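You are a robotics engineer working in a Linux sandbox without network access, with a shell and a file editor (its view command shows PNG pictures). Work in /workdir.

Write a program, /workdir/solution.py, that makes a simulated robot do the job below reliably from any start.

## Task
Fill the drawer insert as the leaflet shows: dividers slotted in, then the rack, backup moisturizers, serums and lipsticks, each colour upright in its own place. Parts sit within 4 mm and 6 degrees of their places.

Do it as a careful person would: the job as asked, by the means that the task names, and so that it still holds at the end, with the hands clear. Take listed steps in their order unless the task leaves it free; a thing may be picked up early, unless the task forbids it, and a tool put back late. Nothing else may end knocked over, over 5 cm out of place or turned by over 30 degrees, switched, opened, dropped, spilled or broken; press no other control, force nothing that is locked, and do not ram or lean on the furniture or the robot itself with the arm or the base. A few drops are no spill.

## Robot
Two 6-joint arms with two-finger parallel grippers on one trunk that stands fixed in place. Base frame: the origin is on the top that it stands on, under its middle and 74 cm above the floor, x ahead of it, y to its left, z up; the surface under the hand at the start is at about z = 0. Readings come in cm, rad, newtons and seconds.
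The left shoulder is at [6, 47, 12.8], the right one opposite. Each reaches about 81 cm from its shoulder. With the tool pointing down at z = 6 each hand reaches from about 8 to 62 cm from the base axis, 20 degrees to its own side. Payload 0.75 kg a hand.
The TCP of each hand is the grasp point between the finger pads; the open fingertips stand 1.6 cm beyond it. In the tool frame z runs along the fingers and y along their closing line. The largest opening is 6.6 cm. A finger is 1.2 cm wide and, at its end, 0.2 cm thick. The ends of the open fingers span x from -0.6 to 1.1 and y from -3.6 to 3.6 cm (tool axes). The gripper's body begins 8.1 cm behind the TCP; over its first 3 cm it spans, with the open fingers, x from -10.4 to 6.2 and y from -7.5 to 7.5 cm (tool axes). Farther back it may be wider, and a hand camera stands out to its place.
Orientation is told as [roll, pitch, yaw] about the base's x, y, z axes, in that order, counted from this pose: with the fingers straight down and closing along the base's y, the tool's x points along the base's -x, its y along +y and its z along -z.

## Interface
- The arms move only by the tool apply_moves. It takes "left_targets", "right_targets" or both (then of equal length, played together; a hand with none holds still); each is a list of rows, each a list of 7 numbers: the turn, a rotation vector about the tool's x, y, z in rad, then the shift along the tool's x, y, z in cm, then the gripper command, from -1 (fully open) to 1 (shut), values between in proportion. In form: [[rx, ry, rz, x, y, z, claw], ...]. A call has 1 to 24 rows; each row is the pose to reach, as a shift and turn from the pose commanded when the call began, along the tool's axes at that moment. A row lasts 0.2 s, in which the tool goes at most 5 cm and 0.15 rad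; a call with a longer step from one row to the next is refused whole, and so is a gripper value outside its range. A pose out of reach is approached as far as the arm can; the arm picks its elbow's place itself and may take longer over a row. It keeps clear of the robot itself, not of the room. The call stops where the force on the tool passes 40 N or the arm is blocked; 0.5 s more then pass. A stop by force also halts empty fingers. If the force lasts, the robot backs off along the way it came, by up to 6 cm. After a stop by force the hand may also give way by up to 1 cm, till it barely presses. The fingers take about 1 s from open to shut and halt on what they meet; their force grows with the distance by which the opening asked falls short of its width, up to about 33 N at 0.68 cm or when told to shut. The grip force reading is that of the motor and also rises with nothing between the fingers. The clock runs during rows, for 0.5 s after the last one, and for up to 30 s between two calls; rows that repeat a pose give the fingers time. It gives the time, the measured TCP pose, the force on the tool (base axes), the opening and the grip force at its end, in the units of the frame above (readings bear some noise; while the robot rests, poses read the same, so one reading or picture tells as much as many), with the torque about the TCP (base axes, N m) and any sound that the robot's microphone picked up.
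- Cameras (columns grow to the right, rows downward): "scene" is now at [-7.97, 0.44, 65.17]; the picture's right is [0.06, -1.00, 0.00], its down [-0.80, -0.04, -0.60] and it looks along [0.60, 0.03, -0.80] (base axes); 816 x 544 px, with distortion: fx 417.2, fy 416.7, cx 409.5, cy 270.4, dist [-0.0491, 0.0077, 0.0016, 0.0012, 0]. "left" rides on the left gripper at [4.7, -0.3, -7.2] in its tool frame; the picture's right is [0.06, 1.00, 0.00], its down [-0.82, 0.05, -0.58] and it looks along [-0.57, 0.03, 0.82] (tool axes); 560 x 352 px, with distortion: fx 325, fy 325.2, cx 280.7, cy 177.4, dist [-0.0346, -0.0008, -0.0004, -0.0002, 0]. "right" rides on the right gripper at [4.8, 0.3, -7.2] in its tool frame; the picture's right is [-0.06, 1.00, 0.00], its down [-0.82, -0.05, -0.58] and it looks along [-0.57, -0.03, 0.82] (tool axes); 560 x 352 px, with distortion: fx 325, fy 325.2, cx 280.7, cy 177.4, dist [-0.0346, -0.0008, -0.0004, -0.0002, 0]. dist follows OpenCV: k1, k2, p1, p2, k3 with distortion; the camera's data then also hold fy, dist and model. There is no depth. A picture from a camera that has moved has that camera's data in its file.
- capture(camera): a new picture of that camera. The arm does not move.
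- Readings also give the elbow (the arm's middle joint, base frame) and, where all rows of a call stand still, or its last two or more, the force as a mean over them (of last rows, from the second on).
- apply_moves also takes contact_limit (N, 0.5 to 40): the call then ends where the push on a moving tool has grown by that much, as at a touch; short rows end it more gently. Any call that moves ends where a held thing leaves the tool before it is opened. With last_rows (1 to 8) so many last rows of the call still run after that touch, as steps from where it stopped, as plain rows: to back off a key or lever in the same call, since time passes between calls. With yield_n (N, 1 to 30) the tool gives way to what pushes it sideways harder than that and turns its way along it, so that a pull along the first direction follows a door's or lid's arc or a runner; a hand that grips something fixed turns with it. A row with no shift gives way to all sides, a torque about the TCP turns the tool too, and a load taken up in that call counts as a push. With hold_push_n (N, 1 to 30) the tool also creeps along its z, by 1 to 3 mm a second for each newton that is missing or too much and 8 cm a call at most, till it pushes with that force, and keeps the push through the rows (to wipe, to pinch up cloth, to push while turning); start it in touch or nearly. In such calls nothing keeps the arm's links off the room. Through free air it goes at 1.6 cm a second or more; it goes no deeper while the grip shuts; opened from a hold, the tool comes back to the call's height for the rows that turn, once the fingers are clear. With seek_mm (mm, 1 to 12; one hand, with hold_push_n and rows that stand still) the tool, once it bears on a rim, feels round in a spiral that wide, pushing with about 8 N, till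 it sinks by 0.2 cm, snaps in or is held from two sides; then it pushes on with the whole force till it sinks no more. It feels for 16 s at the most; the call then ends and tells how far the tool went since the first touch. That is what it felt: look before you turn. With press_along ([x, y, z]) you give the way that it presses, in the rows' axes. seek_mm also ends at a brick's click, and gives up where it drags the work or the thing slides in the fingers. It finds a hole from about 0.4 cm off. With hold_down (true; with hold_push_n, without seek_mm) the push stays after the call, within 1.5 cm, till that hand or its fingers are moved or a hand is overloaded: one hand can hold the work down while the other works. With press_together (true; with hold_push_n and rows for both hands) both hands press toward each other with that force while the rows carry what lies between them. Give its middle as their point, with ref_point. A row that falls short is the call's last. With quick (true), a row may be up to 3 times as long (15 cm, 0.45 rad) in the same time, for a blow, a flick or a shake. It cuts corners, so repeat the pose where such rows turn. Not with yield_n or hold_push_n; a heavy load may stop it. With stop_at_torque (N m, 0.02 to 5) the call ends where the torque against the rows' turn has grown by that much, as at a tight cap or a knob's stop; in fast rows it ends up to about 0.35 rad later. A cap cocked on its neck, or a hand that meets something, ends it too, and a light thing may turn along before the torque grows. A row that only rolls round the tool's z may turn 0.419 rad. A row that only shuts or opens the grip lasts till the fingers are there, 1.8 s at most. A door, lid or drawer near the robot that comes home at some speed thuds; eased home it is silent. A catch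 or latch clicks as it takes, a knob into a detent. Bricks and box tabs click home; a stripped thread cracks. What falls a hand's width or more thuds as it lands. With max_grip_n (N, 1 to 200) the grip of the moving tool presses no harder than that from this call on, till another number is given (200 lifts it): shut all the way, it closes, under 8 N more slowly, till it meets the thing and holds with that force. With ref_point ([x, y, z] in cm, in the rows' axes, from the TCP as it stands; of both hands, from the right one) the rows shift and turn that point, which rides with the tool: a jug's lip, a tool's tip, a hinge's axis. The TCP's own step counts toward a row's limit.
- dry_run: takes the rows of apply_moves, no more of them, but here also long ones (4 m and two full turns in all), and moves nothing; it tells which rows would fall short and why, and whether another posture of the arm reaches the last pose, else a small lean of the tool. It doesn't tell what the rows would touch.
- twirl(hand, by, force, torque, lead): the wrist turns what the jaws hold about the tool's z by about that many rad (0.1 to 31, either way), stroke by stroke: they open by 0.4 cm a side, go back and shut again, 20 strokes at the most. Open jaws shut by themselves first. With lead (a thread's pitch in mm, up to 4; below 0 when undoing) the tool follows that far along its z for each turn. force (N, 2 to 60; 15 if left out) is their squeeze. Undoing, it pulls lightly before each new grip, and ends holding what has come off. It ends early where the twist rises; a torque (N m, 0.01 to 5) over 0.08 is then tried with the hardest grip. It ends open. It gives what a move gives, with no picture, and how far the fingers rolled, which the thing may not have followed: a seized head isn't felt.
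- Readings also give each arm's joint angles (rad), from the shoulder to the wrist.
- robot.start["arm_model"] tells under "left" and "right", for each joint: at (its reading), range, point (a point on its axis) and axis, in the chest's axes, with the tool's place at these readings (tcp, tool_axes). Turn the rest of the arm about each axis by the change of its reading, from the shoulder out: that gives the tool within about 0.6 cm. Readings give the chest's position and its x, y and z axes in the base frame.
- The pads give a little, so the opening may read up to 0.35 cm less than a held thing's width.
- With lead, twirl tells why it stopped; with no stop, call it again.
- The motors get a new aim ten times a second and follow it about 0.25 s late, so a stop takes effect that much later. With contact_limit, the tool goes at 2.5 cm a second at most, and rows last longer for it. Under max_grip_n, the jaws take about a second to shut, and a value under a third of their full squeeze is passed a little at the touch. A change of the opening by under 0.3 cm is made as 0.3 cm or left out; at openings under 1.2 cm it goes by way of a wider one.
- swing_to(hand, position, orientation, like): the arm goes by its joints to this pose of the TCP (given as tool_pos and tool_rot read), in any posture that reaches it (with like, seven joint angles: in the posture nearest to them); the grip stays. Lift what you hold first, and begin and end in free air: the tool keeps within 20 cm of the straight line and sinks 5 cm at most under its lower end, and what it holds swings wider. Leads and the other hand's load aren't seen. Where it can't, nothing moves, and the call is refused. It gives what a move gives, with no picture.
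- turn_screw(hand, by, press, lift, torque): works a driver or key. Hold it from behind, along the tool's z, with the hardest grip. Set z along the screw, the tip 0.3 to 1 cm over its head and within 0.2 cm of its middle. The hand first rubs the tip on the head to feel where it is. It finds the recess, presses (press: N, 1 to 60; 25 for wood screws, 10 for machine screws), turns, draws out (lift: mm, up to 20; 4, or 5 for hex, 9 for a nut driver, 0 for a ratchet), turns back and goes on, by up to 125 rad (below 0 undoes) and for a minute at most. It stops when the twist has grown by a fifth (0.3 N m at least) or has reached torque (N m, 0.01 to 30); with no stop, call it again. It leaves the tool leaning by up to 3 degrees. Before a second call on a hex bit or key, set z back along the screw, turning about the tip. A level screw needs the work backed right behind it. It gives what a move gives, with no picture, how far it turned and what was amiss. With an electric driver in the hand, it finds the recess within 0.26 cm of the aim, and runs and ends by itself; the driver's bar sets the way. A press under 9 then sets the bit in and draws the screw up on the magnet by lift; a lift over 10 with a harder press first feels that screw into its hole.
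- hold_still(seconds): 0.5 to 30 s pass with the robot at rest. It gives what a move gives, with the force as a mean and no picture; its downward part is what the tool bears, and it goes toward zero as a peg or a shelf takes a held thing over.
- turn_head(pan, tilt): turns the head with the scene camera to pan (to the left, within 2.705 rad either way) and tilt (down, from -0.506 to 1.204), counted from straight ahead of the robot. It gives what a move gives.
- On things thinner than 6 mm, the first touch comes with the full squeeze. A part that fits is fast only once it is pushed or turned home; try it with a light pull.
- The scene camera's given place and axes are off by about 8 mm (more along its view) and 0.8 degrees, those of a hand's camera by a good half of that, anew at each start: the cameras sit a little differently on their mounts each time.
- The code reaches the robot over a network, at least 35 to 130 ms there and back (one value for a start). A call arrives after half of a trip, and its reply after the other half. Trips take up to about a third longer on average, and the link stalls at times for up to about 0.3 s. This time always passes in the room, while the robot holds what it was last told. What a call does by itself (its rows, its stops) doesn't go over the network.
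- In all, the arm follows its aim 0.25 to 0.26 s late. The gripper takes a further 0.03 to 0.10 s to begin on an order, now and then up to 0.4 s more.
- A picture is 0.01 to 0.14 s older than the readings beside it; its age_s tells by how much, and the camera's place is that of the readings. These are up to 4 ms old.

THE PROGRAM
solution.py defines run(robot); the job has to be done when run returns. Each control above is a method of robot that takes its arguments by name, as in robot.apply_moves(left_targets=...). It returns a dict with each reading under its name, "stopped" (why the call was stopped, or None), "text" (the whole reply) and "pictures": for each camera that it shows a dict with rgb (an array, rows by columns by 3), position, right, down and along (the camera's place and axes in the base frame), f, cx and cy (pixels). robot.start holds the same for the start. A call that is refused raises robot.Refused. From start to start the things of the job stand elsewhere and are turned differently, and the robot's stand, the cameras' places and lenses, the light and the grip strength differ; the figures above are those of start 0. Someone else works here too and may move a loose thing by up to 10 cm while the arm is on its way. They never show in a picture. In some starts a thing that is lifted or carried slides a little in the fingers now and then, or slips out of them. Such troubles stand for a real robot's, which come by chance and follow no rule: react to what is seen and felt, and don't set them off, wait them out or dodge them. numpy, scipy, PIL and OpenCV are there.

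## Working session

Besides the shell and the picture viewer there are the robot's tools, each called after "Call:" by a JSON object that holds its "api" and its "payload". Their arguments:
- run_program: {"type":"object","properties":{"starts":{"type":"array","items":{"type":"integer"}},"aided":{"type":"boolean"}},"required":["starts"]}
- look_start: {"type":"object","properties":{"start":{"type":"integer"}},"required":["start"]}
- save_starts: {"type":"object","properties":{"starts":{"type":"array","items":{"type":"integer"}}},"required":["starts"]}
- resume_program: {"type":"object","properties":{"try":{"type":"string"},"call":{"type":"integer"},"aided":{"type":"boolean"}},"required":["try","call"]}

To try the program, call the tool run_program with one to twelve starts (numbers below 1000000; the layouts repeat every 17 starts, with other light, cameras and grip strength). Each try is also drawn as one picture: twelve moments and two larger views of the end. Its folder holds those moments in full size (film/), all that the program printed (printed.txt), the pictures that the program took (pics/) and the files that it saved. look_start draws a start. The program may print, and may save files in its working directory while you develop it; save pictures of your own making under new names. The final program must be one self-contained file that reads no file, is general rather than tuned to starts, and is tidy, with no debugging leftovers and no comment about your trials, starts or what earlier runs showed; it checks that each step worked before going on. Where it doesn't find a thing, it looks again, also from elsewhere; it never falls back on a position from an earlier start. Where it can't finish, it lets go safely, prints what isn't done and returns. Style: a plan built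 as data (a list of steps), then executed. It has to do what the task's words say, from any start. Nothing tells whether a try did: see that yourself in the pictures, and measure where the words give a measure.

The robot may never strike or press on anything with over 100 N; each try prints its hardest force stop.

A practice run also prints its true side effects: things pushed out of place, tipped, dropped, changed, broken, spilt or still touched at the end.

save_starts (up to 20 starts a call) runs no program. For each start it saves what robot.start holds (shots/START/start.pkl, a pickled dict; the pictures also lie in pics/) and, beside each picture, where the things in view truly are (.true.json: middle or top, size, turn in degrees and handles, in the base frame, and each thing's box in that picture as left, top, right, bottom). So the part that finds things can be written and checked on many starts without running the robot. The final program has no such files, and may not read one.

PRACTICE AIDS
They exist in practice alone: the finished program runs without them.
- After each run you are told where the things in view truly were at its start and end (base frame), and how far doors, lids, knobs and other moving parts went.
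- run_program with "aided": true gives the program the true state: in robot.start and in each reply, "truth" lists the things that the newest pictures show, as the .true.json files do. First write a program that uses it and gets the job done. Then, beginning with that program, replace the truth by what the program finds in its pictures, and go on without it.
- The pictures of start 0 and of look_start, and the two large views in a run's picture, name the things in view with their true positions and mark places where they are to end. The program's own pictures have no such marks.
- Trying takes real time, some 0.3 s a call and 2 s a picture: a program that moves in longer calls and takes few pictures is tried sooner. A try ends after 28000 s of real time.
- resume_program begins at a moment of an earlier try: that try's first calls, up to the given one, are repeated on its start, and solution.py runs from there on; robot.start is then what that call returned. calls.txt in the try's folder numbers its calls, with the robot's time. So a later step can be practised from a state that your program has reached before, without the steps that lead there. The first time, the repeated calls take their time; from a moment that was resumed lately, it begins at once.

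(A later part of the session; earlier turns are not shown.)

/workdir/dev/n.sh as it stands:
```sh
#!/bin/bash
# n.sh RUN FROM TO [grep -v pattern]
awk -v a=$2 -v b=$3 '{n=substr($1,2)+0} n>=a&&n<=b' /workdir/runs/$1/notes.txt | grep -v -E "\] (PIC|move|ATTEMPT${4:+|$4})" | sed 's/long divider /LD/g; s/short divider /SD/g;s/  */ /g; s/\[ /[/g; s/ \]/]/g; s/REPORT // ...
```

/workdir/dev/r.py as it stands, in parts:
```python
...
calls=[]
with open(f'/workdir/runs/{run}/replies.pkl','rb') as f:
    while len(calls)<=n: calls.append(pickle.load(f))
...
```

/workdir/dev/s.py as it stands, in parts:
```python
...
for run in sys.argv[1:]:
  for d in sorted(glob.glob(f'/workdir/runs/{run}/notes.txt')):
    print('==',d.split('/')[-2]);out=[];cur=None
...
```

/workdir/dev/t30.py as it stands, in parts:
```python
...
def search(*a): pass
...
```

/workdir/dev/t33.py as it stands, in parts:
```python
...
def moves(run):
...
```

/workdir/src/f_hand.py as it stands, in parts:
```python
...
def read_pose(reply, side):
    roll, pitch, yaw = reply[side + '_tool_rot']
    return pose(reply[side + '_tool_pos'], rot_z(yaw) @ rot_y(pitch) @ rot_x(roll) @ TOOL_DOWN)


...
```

```bash
cd /workdir; bash dev/n.sh 015_start39 218 300 "WATCH|SETTLE|DRY|POST|CHECK" | cut -c1-175; bash dev/n.sh 015_start49 213 330 "WATCH|SETTLE|DRY|POST|CHECK" | cut -c1-175
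```

```text
[218] left SD1 off [-.02 -.04 .14] [.2 .1 .1] b-t [.02 .06 .04] true [42.4, 12.4, 3.2] .0 1 insert [39.7, 5.4, 2.8] -90.0
[219] MOVE SD2 11.009 ('right', array([1.721, . , 2.443]), array([21.471, -5.004, .825]))
[219] MOVE SD3 7.939 ('right', array([-1.857, . , 2.706]), array([42.162, 5.524, 1.767]))
[224] hover SD3 b-t [.15 .08 -.05] true [43.6, -17.6, 2.3] .0 0 insert [39.7, 5.4, 2.8] -90.0
[228] hover SD3 b-t [.33 -.06 -.19] true [43.6, -17.6, 2.3] .0 0 insert [39.7, 5.4, 2.8] -90.0
[230] REACHED [-.047 .017 .077 .004 .004 -.001]
[231] GRIPPED SD3 .34 [-.134 .252 .068 .01 -.001 .003]
[238] above SD3 off [-.3 .14 4.88] [.4 .7 .2] b-t [.08 -.06 -.01] true [42.1, 5.6, 8.0] .0 1 insert [39.7, 5.4, 2.8] -90.0
[242] above SD3 off [.01 -.03 3.28] [-.3 .1 .1] b-t [.07 -.01 -.01] true [42.4, 5.4, 6.4] .0 0 insert [39.7, 5.4, 2.8] -90.0
[243] DOWN [.032 .117 -.173 .003 . -.005] [-8.9 -16.9 -.7]
[246] down SD3 off [.02 .09 2.11] [. -1.4 -.5] b-t [.05 . .02] true [42.4, 5.5, 5.2] -1.0 1 insert [39.7, 5.4, 2.8] -90.0
[247] DOWN [.079 .28 1.456 .024 -.017 -.012] [-9.6 -13.7 12.1]
[250] down SD3 off [.01 .15 1.4] [.7 .5 -1.6] b-t [.08 -.06 -.] true [42.5, 5.7, 4.5] -2.0 1 insert [39.8, 5.5, 2.8] -90.0
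[251] DOWN [.101 .238 1.394 .023 -.017 -.014] [-8.1 -14.2 12.7]
[254] down SD3 off [.01 .15 1.38] [1. .7 -1.4] b-t [.09 -.17 -.02] true [42.6, 5.8, 4.5] -1.0 1 insert [39.9, 5.5, 2.8] -90.0
[254] AGAIN
[258] down SD3 off [-.08 -. 3.57] [.5 .7 1.6] b-t [. -.1 -.02] true [42.6, 5.7, 6.7] 2.0 1 insert [39.9, 5.6, 2.8] -90.0
[262] above SD3 off [.05 .02 3.43] [.2 .2 .2] b-t [.02 -.07 .04] true [42.7, 5.7, 6.5] 1.0 0 insert [39.9, 5.6, 2.8] -90.0
[263] DOWN [-.07 .236 .058 .008 -.005 -.001] [-12.3 -23.7 -1.7]
[266] down SD3 off [.04 .27 2.43] [.6 -5.3 .2] b-t [-.03 -.04 .03] true [42.6, 5.9, 5.5] .0 5 insert [39.9, 5.6, 2.8] -90.0
[266] AGAIN
[270] down SD3 off [.05 -.01 4.03] [-.1 -.2 -.1] b-t [.01 -.1 .03] true [42.7, 5.7, 7.1] .0 0 insert [39.9, 5.6, 2.8] -90.0
[278] above SD3 off [-.12 .16 3.46] [.2 -.6 .] b-t [.03 -.04 -.03] true [42.5, 5.8, 6.6] .0 0 insert [39.9, 5.6, 2.8] -90.0
[282] DOWN [-.058 .105 .141 -.005 -.003 .01] [-8.6 -17.9 -2.5]
[285] down SD3 off [.04 .21 2.48] [-.1 -3.6 .8] b-t [.01 -.07 -.02] true [42.6, 5.9, 5.6] 1.0 3 insert [39.9, 5.6, 2.8] -90.0
[285] AGAIN
[285] TROUBLE the SD3 has shifted too far in the fingers
[292] above SD3 off [-.08 -.26 2.58] [.8 -.2 -.1] b-t [.11 -.11 -.03] true [43.7, -14.3, 4.8] -1.0 0 insert [39.9, 5.6, 2.8] -90.0
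[297] above SD3 off [-.07 .09 1.52] [-.1 . -.1] b-t [.12 -.05 -.1] true [43.7, -14.0, 3.8] .0 1 insert [39.9, 5.6, 2.8] -90.0
[299] DOWN [.118 .036 .089 .008 -.003 .001] [-6.3 -6.1 3.]
[213] left SD3 off [-.01 -.05 .16] [.3 . -.] b-t [-. -.02 .05] true [41.0, 10.0, 3.2] -1.0 1 insert [38.1, 3.0, 2.8] -91.0
[213] MOVE SD1 10.826 ('right', array([1.602, . , 2.314]), array([21.68 , -9.92 , .856]))
[213] MOVE SD2 6.255 ('right', array([-1.683, . , 2.683]), array([40.556, 3.139, 1.736]))
[217] hover SD2 b-t [.22 .09 -.03] true [43.6, -22.6, 2.3] .0 0 insert [38.1, 3.0, 2.8] -91.0
[221] hover SD2 b-t [.22 .11 -.01] true [43.6, -22.6, 2.3] .0 0 insert [38.1, 3.0, 2.8] -91.0
[222] REACHED [.037 .065 .151 .005 -.005 -.003]
[223] GRIPPED SD2 .31 [.047 .061 .05 .001 -.006 .001]
[231] above SD2 off [-.19 -.24 3.77] [-2.1 .5 -.3] b-t [.08 -.13 -.03] true [40.6, 2.9, 6.9] -1.0 1 insert [38.1, 3.0, 2.8] -91.0
[237] above SD2 off [-.03 .05 3.6] [.1 .2 -.1] b-t [.14 -.09 .01] true [40.7, 3.1, 6.7] -1.0 2 insert [38.1, 3.0, 2.8] -91.0
[240] DOWN [.017 .321 .421 .015 -.013 .004] [.8 4.6 5.7]
[243] down SD2 off [.04 .28 2.64] [-.4 -1.9 .7] b-t [.07 -.16 -.06] true [40.8, 3.4, 5.8] -1.0 3 insert [38.1, 3.0, 2.8] -91.0
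[243] AGAIN
[247] down SD2 off [.03 -.01 3.8] [-.5 -.2 .4] b-t [.1 -.14 -.] true [40.8, 3.1, 6.9] -1.0 3 insert [38.1, 3.0, 2.8] -91.0
[254] above SD2 off [-.05 .09 3.5] [.5 .1 .1] b-t [.03 -.16 .] true [40.8, 3.2, 6.6] -1.0 3 insert [38.1, 3.0, 2.8] -91.0
[256] DOWN [-.011 .214 .391 .008 -.006 -.002] [-11.2 -20.7 .2]
[259] down SD2 off [.02 .21 2.7] [.3 -1.4 -.3] b-t [.06 -.15 -.] true [40.8, 3.3, 5.8] -2.0 4 insert [38.1, 3.0, 2.8] -91.0
[259] AGAIN
[263] down SD2 off [.02 .04 3.97] [.2 .1 -.] b-t [-. -.11 -.04] true [40.9, 3.1, 7.1] -1.0 3 insert [38.1, 3.0, 2.8] -91.0
[270] above SD2 off [-. .12 3.11] [.1 2.1 .1] b-t [.02 -.13 .01] true [40.9, 3.2, 6.2] -1.0 4 insert [38.1, 3.0, 2.8] -91.0
[273] DOWN [-.044 .239 .274 .009 -.01 -.] [-3.9 -5. 4.1]
[276] down SD2 off [.03 .35 2.6] [.8 -2.4 -.6] b-t [.05 -.12 .] true [40.8, 3.4, 5.7] -2.0 4 insert [38.1, 3.0, 2.8] -91.0
[276] AGAIN
[280] down SD2 off [. -.04 3.99] [.4 -.2 .2] b-t [-.03 -.19 -.01] true [40.9, 3.1, 7.1] -1.0 2 insert [38.1, 3.0, 2.8] -91.0
[284] above SD2 off [-.04 -.17 3.33] [-1. .2 .1] b-t [.03 -.19 -.07] true [40.8, 3.0, 6.5] -1.0 2 insert [38.1, 3.0, 2.8] -91.0
[287] DOWN [-.031 .357 .401 .015 -.01 -.002] [3. 10.1 7.3]
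[290] down SD2 off [.04 .3 2.68] [1.1 -1.7 -.5] b-t [-.03 -.18 -.02] true [40.9, 3.4, 5.8] -2.0 4 insert [38.1, 3.0, 2.8] -91.0
[290] AGAIN
[294] down SD2 off [-.01 .03 4.13] [.4 -. .5] b-t [-.04 -.12 -.07] true [40.9, 3.1, 7.3] -1.0 3 insert [38.1, 3.0, 2.8] -91.0
[298] above SD2 off [.1 -.05 3.22] [-1. .1 .1] b-t [-.02 -.17 .02] true [41.0, 3.1, 6.3] -1.0 2 insert [38.1, 3.0, 2.8] -91.0
[299] DOWN [.141 .159 .548 .014 -.005 .004] [4.8 12.5 12.6]
[302] down SD2 off [.24 .18 2.85] [.5 -.1 .6] b-t [.01 -.18 -.05] true [41.1, 3.3, 6.0] -1.0 4 insert [38.1, 3.0, 2.8] -91.0
[302] AGAIN
[306] down SD2 off [-.11 -.01 3.83] [-.5 .3 -.1] b-t [-.03 -.13 -.07] true [40.8, 3.2, 7.0] -1.0 3 insert [38.1, 3.1, 2.8] -91.0
[313] above SD2 off [-.14 -.08 3.41] [-. .1 -.1] b-t [-.07 -.12 .01] true [40.8, 3.1, 6.5] -1.0 4 insert [38.1, 3.1, 2.8] -91.0
[319] DOWN [.11 .175 .426 .014 -.009 -.006] [-6.2 -6.9 2.9]
[322] down SD2 off [.04 .22 2.71] [1.2 -1.4 -.6] b-t [-.02 -.16 .01] true [40.9, 3.4, 5.8] -2.0 4 insert [38.1, 3.1, 2.8] -91.0
[322] AGAIN
[326] down SD2 off [-.01 .1 4.31] [.8 -.1 -.1] b-t [.07 -.05 .01] true [40.9, 3.2, 7.4] -1.0 3 insert [38.2, 3.1, 2.8] -91.0
[326] TROUBLE the SD2 does not go in
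```

```bash
cd /workdir; cat > dev/tab.py <<'E'
"""tab.py PART RUNS..: one line per placement attempt series"""
import sys,re,glob,numpy as np,pickle
part=sys.argv[1]
num=lambda s:[float(x) for x in re.findall(r'-?\d+\.\d*',s)]
for d in sorted(x for a in sys.argv[2:] for x in glob.glob(f'/workdir/runs/{a}')):
    calls=[]
    with open(d+'/replies.pkl','rb') as f:
        try:
            while 1: calls.append(pickle.load(f))
        except Exception: pass
    cur=None;moves={}
    def flush():
        global cur
        if cur and cur['seq']: print(d.split('start')[1],cur['n'],cur['head'],' '.join(cur['seq'])[:230])
        cur=None
    for l in open(d+'/notes.txt'):
        n=int(l[1:l.index(']')]) if l[0]=='[' else 0
        m=re.match(r"\[\d+\] MOVE (.*?) [\d.]+ \('(\w+)', array\(\[(.*?)\]\), array\(\[(.*?)\]",l)
        if m: moves[m[1]]=(m[2],num(m[3]),num(m[4]))
        m=re.match(r'\[\d+\] GRIPPED (.*?) [\d.]+ \[',l)
        if m:
            flush()
            if part in m[1] and m[1] in moves:
                s,g,p=moves[m[1]];cur=dict(n=n,side=s,head=f'{s[0]} gx{g[0]:.0f} ({p[0]:.0f},{p[1]:.0f})',seq=[])
        if not cur: continue
        m=re.search(r'REPORT (above|down|left) .*?off seat \[(.*?)\] \[(.*?)\]',l)
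        if m:
            o,r=num(m[2]),num(m[3]);bt=re.search(r'belief-truth \[(.*?)\]',l);bt=num(bt[1]) if bt else [0,0,0]
            if m[1]=='above': cur['ab']=f'<{o[1]-bt[1]:+.2f}'.replace('0.','.')
            elif m[1]=='down' and cur.get('dn'): cur['seq'].append(cur.pop('ab','')+f'>{o[2]:.1f}');cur['dn']=0
            elif m[1]=='left': cur['seq'].append(f'={o[2]:.2f}');flush()
        elif ' DOWN ' in l:
            cur['dn']=1
            if 'lean' not in cur:
                r=next(calls[k][2] for k in range(n,0,-1) if cur['side']+'_tool_rot' in calls[k][2])[cur['side']+'_tool_rot'];cur['lean']=1
                cur['head']+=' L%.0f'%np.degrees(np.arccos(np.cos(r[0])*np.cos(r[1])))
        elif 'AGAIN' in l: cur['seq'].append('|')
        elif 'TROUBLE' in l: cur['seq'].append('T');flush()
    flush()
E
python3 dev/tab.py "short div" "015_*" | grep -v "(2[0-9],"; python3 dev/tab.py "long div" "015_*"
```

```text
34 196 l gx-2 (43,12) L2 <+.00>2.2 >0.1 =0.12
34 237 r gx-2 (43,5) L30 <-.11>2.3 >0.1 =0.08
34 282 r gx-2 (43,-2) L14 <+.10>2.3 >0.1 =0.08
37 211 l gx-2 (43,12) L6 <+.03>2.1 >0.1 =0.12
37 251 r gx-2 (43,5) L29 <+.12>2.1 >1.4 >1.4 | <+.10>2.7 | <+.30>2.8 | <+.00>2.3 >0.1 =0.09
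37 340 r gx-2 (43,-2) L2 <+.01>2.2 >0.1 =0.10
39 191 l gx-2 (42,13) L4 <-.10>2.1 >0.2 =0.14
39 231 r gx-2 (42,6) L30 <-.02>2.1 >1.4 >1.4 | <+.09>2.4 | <+.20>2.5 | T
39 323 r gx-2 (42,6) L29 <-.03>2.4 | <+.08>2.5 | T
39 405 r gx-2 (42,6) L30 <-.03>2.5 | <+.07>2.4 | T
39 477 r gx-2 (42,6) L32 <-.04>2.2 >1.4 >1.4 | <+.17>1.8 >0.1 =0.09
39 543 r gx-3 (42,-1) L10 <-.04>2.4 >1.3 >0.2 =0.11
42 188 l gx-2 (42,12) L3 <-.10>2.1 >0.2 =0.16
42 227 r gx-3 (42,5) L32 <+.10>2.0 >0.2 =0.10
42 269 r gx3 (42,-2) L22 <-.01>2.7 | <+.08>2.7 | <+.09>2.9 | <-.12>2.0 >1.4 >0.2 | <+.05>2.7 | <-.04>1.9 >0.1 =0.13
45 228 l gx-2 (42,11) L3 <-.11>2.5 | <-.01>2.0 >0.2 =0.16
45 290 r gx-2 (42,4) L34 <-.01>2.0 >1.5 >1.5 | <+.08>1.9 >0.1 =0.10
45 358 r gx3 (43,-3) L25 <-.01>2.7 | <-.01>2.3 >0.1 =0.10
49 186 l gx-2 (41,10) L8 <+.07>2.0 >0.2 =0.16
49 223 r gx-2 (41,3) L25 <+.14>2.6 | <+.25>2.7 | <+.25>2.6 | <+.02>2.7 | <+.12>2.9 | <+.04>2.7 | T
49 366 r gx-2 (41,3) L15 <+.14>2.6 | T
34 67 l gx-1 (43,5) L3 <+.00>2.0 >0.1 =0.10
34 112 l gx2 (37,5) L2 <-.20>1.8 >0.1 =0.08
37 68 l gx-1 (43,5) L5 <+.03>1.8 >0.2 =0.12
37 113 l gx2 (37,5) L6 <-.13>2.4 | <-.03>1.9 >0.1 =0.10
39 68 l gx-1 (42,6) L3 <-.01>2.1 >0.2 =0.13
39 109 l gx2 (36,5) L3 <-.11>2.0 >0.1 =0.11
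42 65 l gx-1 (42,5) L1 <-.11>2.0 >0.2 =0.12
42 106 l gx2 (36,5) L1 <-.10>2.1 >0.1 =0.11
45 68 l gx-1 (39,5) L3 <-.06>2.0 >0.2 =0.14
45 138 l gx2 (37,4) L1 <-.10>2.2 >0.1 =0.11
49 65 l gx-1 (41,3) L1 <-.16>1.8 >0.1 =0.08
49 102 l gx2 (35,3) L1 <-.06>1.9 >0.1 =0.10
```

```bash
cd /workdir; grep -h ASTRAY runs/015*/notes.txt; python3 dev/tab.py "lipstick" "015_start3[79]" | cut -c1-100;  python3 dev/tab.py "rack" "015_*" | cut -c1-100; python3 -c "
import cv2;im=cv2.imread('/workdir/runs/015_start45/film.png');print(im.shape)"; ls runs/015_start45/film
```

```text
[535] ASTRAY long holder 0.215 59
[1071] ASTRAY short holder 0.22 36
[1123] ASTRAY long holder 0.323 62
[897] ASTRAY short holder 0.262 49
[619] ASTRAY long holder 0.088 20
37 753 r gx-0 (33,15) L40 <-.05>1.8 >-0.1 =-0.10
37 792 r gx-0 (33,10) L31 <-.03>1.9 >0.1 =-0.08
37 827 r gx0 (33,5) L21 <-.05>1.8 >-0.0 =-0.11
37 863 r gx0 (33,-0) L11 <+.01>1.5 >-0.0 =-0.11
37 897 r gx1 (33,-5) L3 <-.10>1.9 >-0.1 =-0.13
39 982 r gx-0 (33,16) L39 <-.03>2.0 >-0.0 =-0.04
39 1020 r gx-0 (33,11) L33 <+.19>2.7 | <+.04>2.0 >0.1 =-0.08
39 1089 r gx0 (33,6) L19 <+.01>1.7 >-0.1 =-0.10
39 1142 l gx0 (33,1) L12 <-.05>1.9 >0.1 =-0.10
39 1179 r gx1 (33,-4) L2 <-.03>1.9 >0.1 =-0.07
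34 321 r gx0 (33,5) L19 <-.05>2.1 >0.5 =0.14
37 376 r gx0 (34,5) L12 <+.12>2.2 >0.2 =0.18
39 617 r gx0 (33,6) L20 <+.02>2.0 >0.4 =0.18
42 387 r gx0 (33,6) L21 <+.03>2.0 >0.4 =0.16
45 407 r gx0 (33,5) L9 <-.08>1.9 >0.2 =0.18
(1000, 1280, 3)
00_0s.png
01_967s.png
02_1155s.png
03_1313s.png
04_1404s.png
05_1501s.png
06_1539s.png
07_1595s.png
08_1633s.png
09_1679s.png
10_1715s.png
11_1742s.png
```

View /workdir/runs/015_start45/film.png

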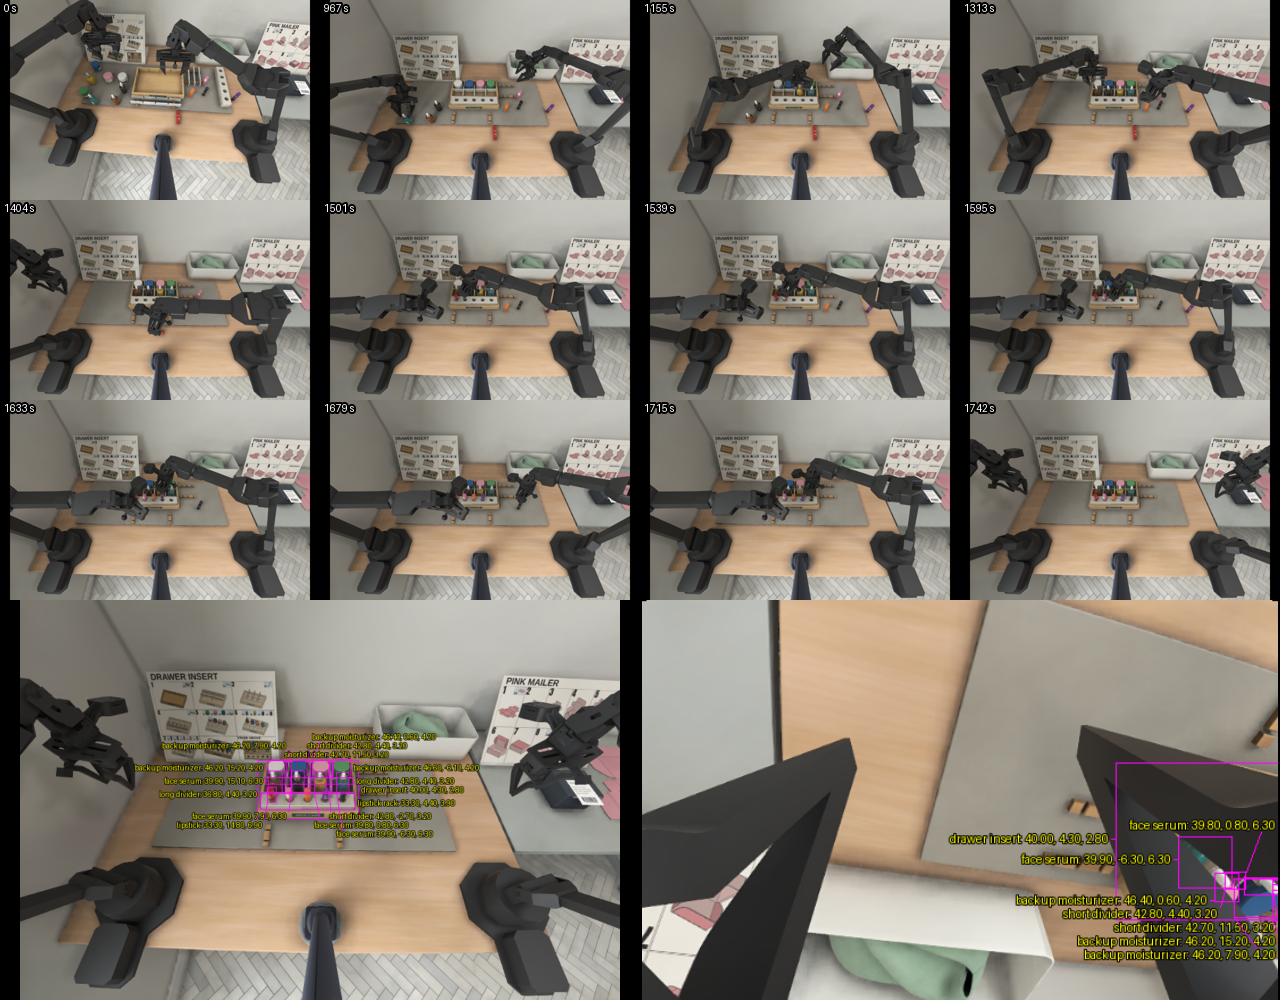

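```bash
cd /workdir; cat > dev/left.py <<'E'
"""left.py RUNS..: where the parts were left, by belief and corrected by the truth"""
import sys,re,glob,numpy as np,collections
np.set_printoptions(precision=2,suppress=True,linewidth=170)
num=lambda s:np.array([float(x) for x in re.findall(r'-?\d+\.\d*',s)])
S=collections.defaultdict(list)
for d in sorted(x for a in sys.argv[1:] for x in glob.glob(f'/workdir/runs/{a}')):
    last={};prev=None
    for l in open(d+'/notes.txt'):
        m=re.search(r'REPORT (left|down|above) (.*?) off seat \[(.*?)\] \[(.*?)\]',l)
        if m:
            bt=re.search(r'belief-truth \[(.*?)\]',l)
            if m[1]=='left': last[m[2]]=(num(m[3]),num(bt[1]) if bt else np.full(3,np.nan),prev['down'],prev['above'])
            else: prev={**(prev or {}),m[1]:num(m[3])}
    for n,v in last.items(): S[re.sub(r' \d|^\w+ (?=jar|serum|lipstick)','',n)].append(np.r_[v])
for k,v in S.items():
    v=np.array(v);print(k,len(v),'left',v[:,:3].mean(0),'sd',v[:,:3].std(0),'max xy %.2f'%np.hypot(*v[:,:2].T).max(),'| b-t',np.nanmean(v[:,3:6],0),np.nanstd(v[:,3:6],0),'| down',v[:,6:9].mean(0),v[:,6:9].std(0),'| above sd',v[:,9:11].std(0))
E
python3 dev/left.py "015_*" 2>/dev/null
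```

```text
long divider 12 left [0.   0.   0.11] sd [0.04 0.03 0.02] max xy 0.07 | b-t [-0.01  0.03  0.02] [0.05 0.02 0.01] | down [-0.   -0.01  0.13] [0.05 0.08 0.06] | above sd [0.06 0.06]
short divider 17 left [-0.04 -0.    0.11] sd [0.05 0.05 0.03] max xy 0.15 | b-t [ 0.05 -0.    0.02] [0.08 0.06 0.02] | down [-0.03 -0.01  0.13] [0.05 0.08 0.06] | above sd [0.08 0.06]
rack 5 left [-0.07 -0.06  0.17] sd [0.12 0.05 0.02] max xy 0.20 | b-t [0.03 0.02 0.07] [0.05 0.05 0.02] | down [-0.05 -0.02  0.34] [0.1  0.07 0.11] | above sd [0.07 0.08]
jar 20 left [ 0.04 -0.03  0.08] sd [0.09 0.08 0.02] max xy 0.22 | b-t [0.04 0.   0.05] [0.06 0.07 0.03] | down [ 0.04 -0.04  0.11] [0.1  0.08 0.04] | above sd [0.07 0.07]
serum 20 left [-0.02 -0.01  0.05] sd [0.13 0.09 0.03] max xy 0.29 | b-t [-0.01  0.01 -0.01] [0.06 0.06 0.04] | down [ 0.08 -0.03  0.09] [0.15 0.09 0.07] | above sd [0.06 0.07]
lipstick 20 left [-0.01  0.05 -0.09] sd [0.09 0.07 0.02] max xy 0.38 | b-t [ 0.04 -0.    0.02] [0.06 0.05 0.04] | down [-0.07  0.03 -0.01] [0.05 0.06 0.07] | above sd [0.05 0.06]
```

```bash
cd /workdir && ls && wc -l src/*.py
```

```text
bak
dev
old
pics
runs
shots
solution.py
src
start0
v
   117 src/a_geometry.py
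   231 src/b_models.py
    81 src/b_parts.py
    39 src/b_r_things.py
    98 src/c_beliefs.py
   242 src/d_vision.py
   193 src/e_finding.py
   113 src/f_hand.py
   168 src/g_arm.py
   240 src/h_world.py
   137 src/i_motion.py
   123 src/j_survey.py
    41 src/k_a_places.py
   156 src/k_grasps.py
    57 src/l_a_watching.py
   220 src/l_b_skills.py
   124 src/m_plan.py
  2380 total
```

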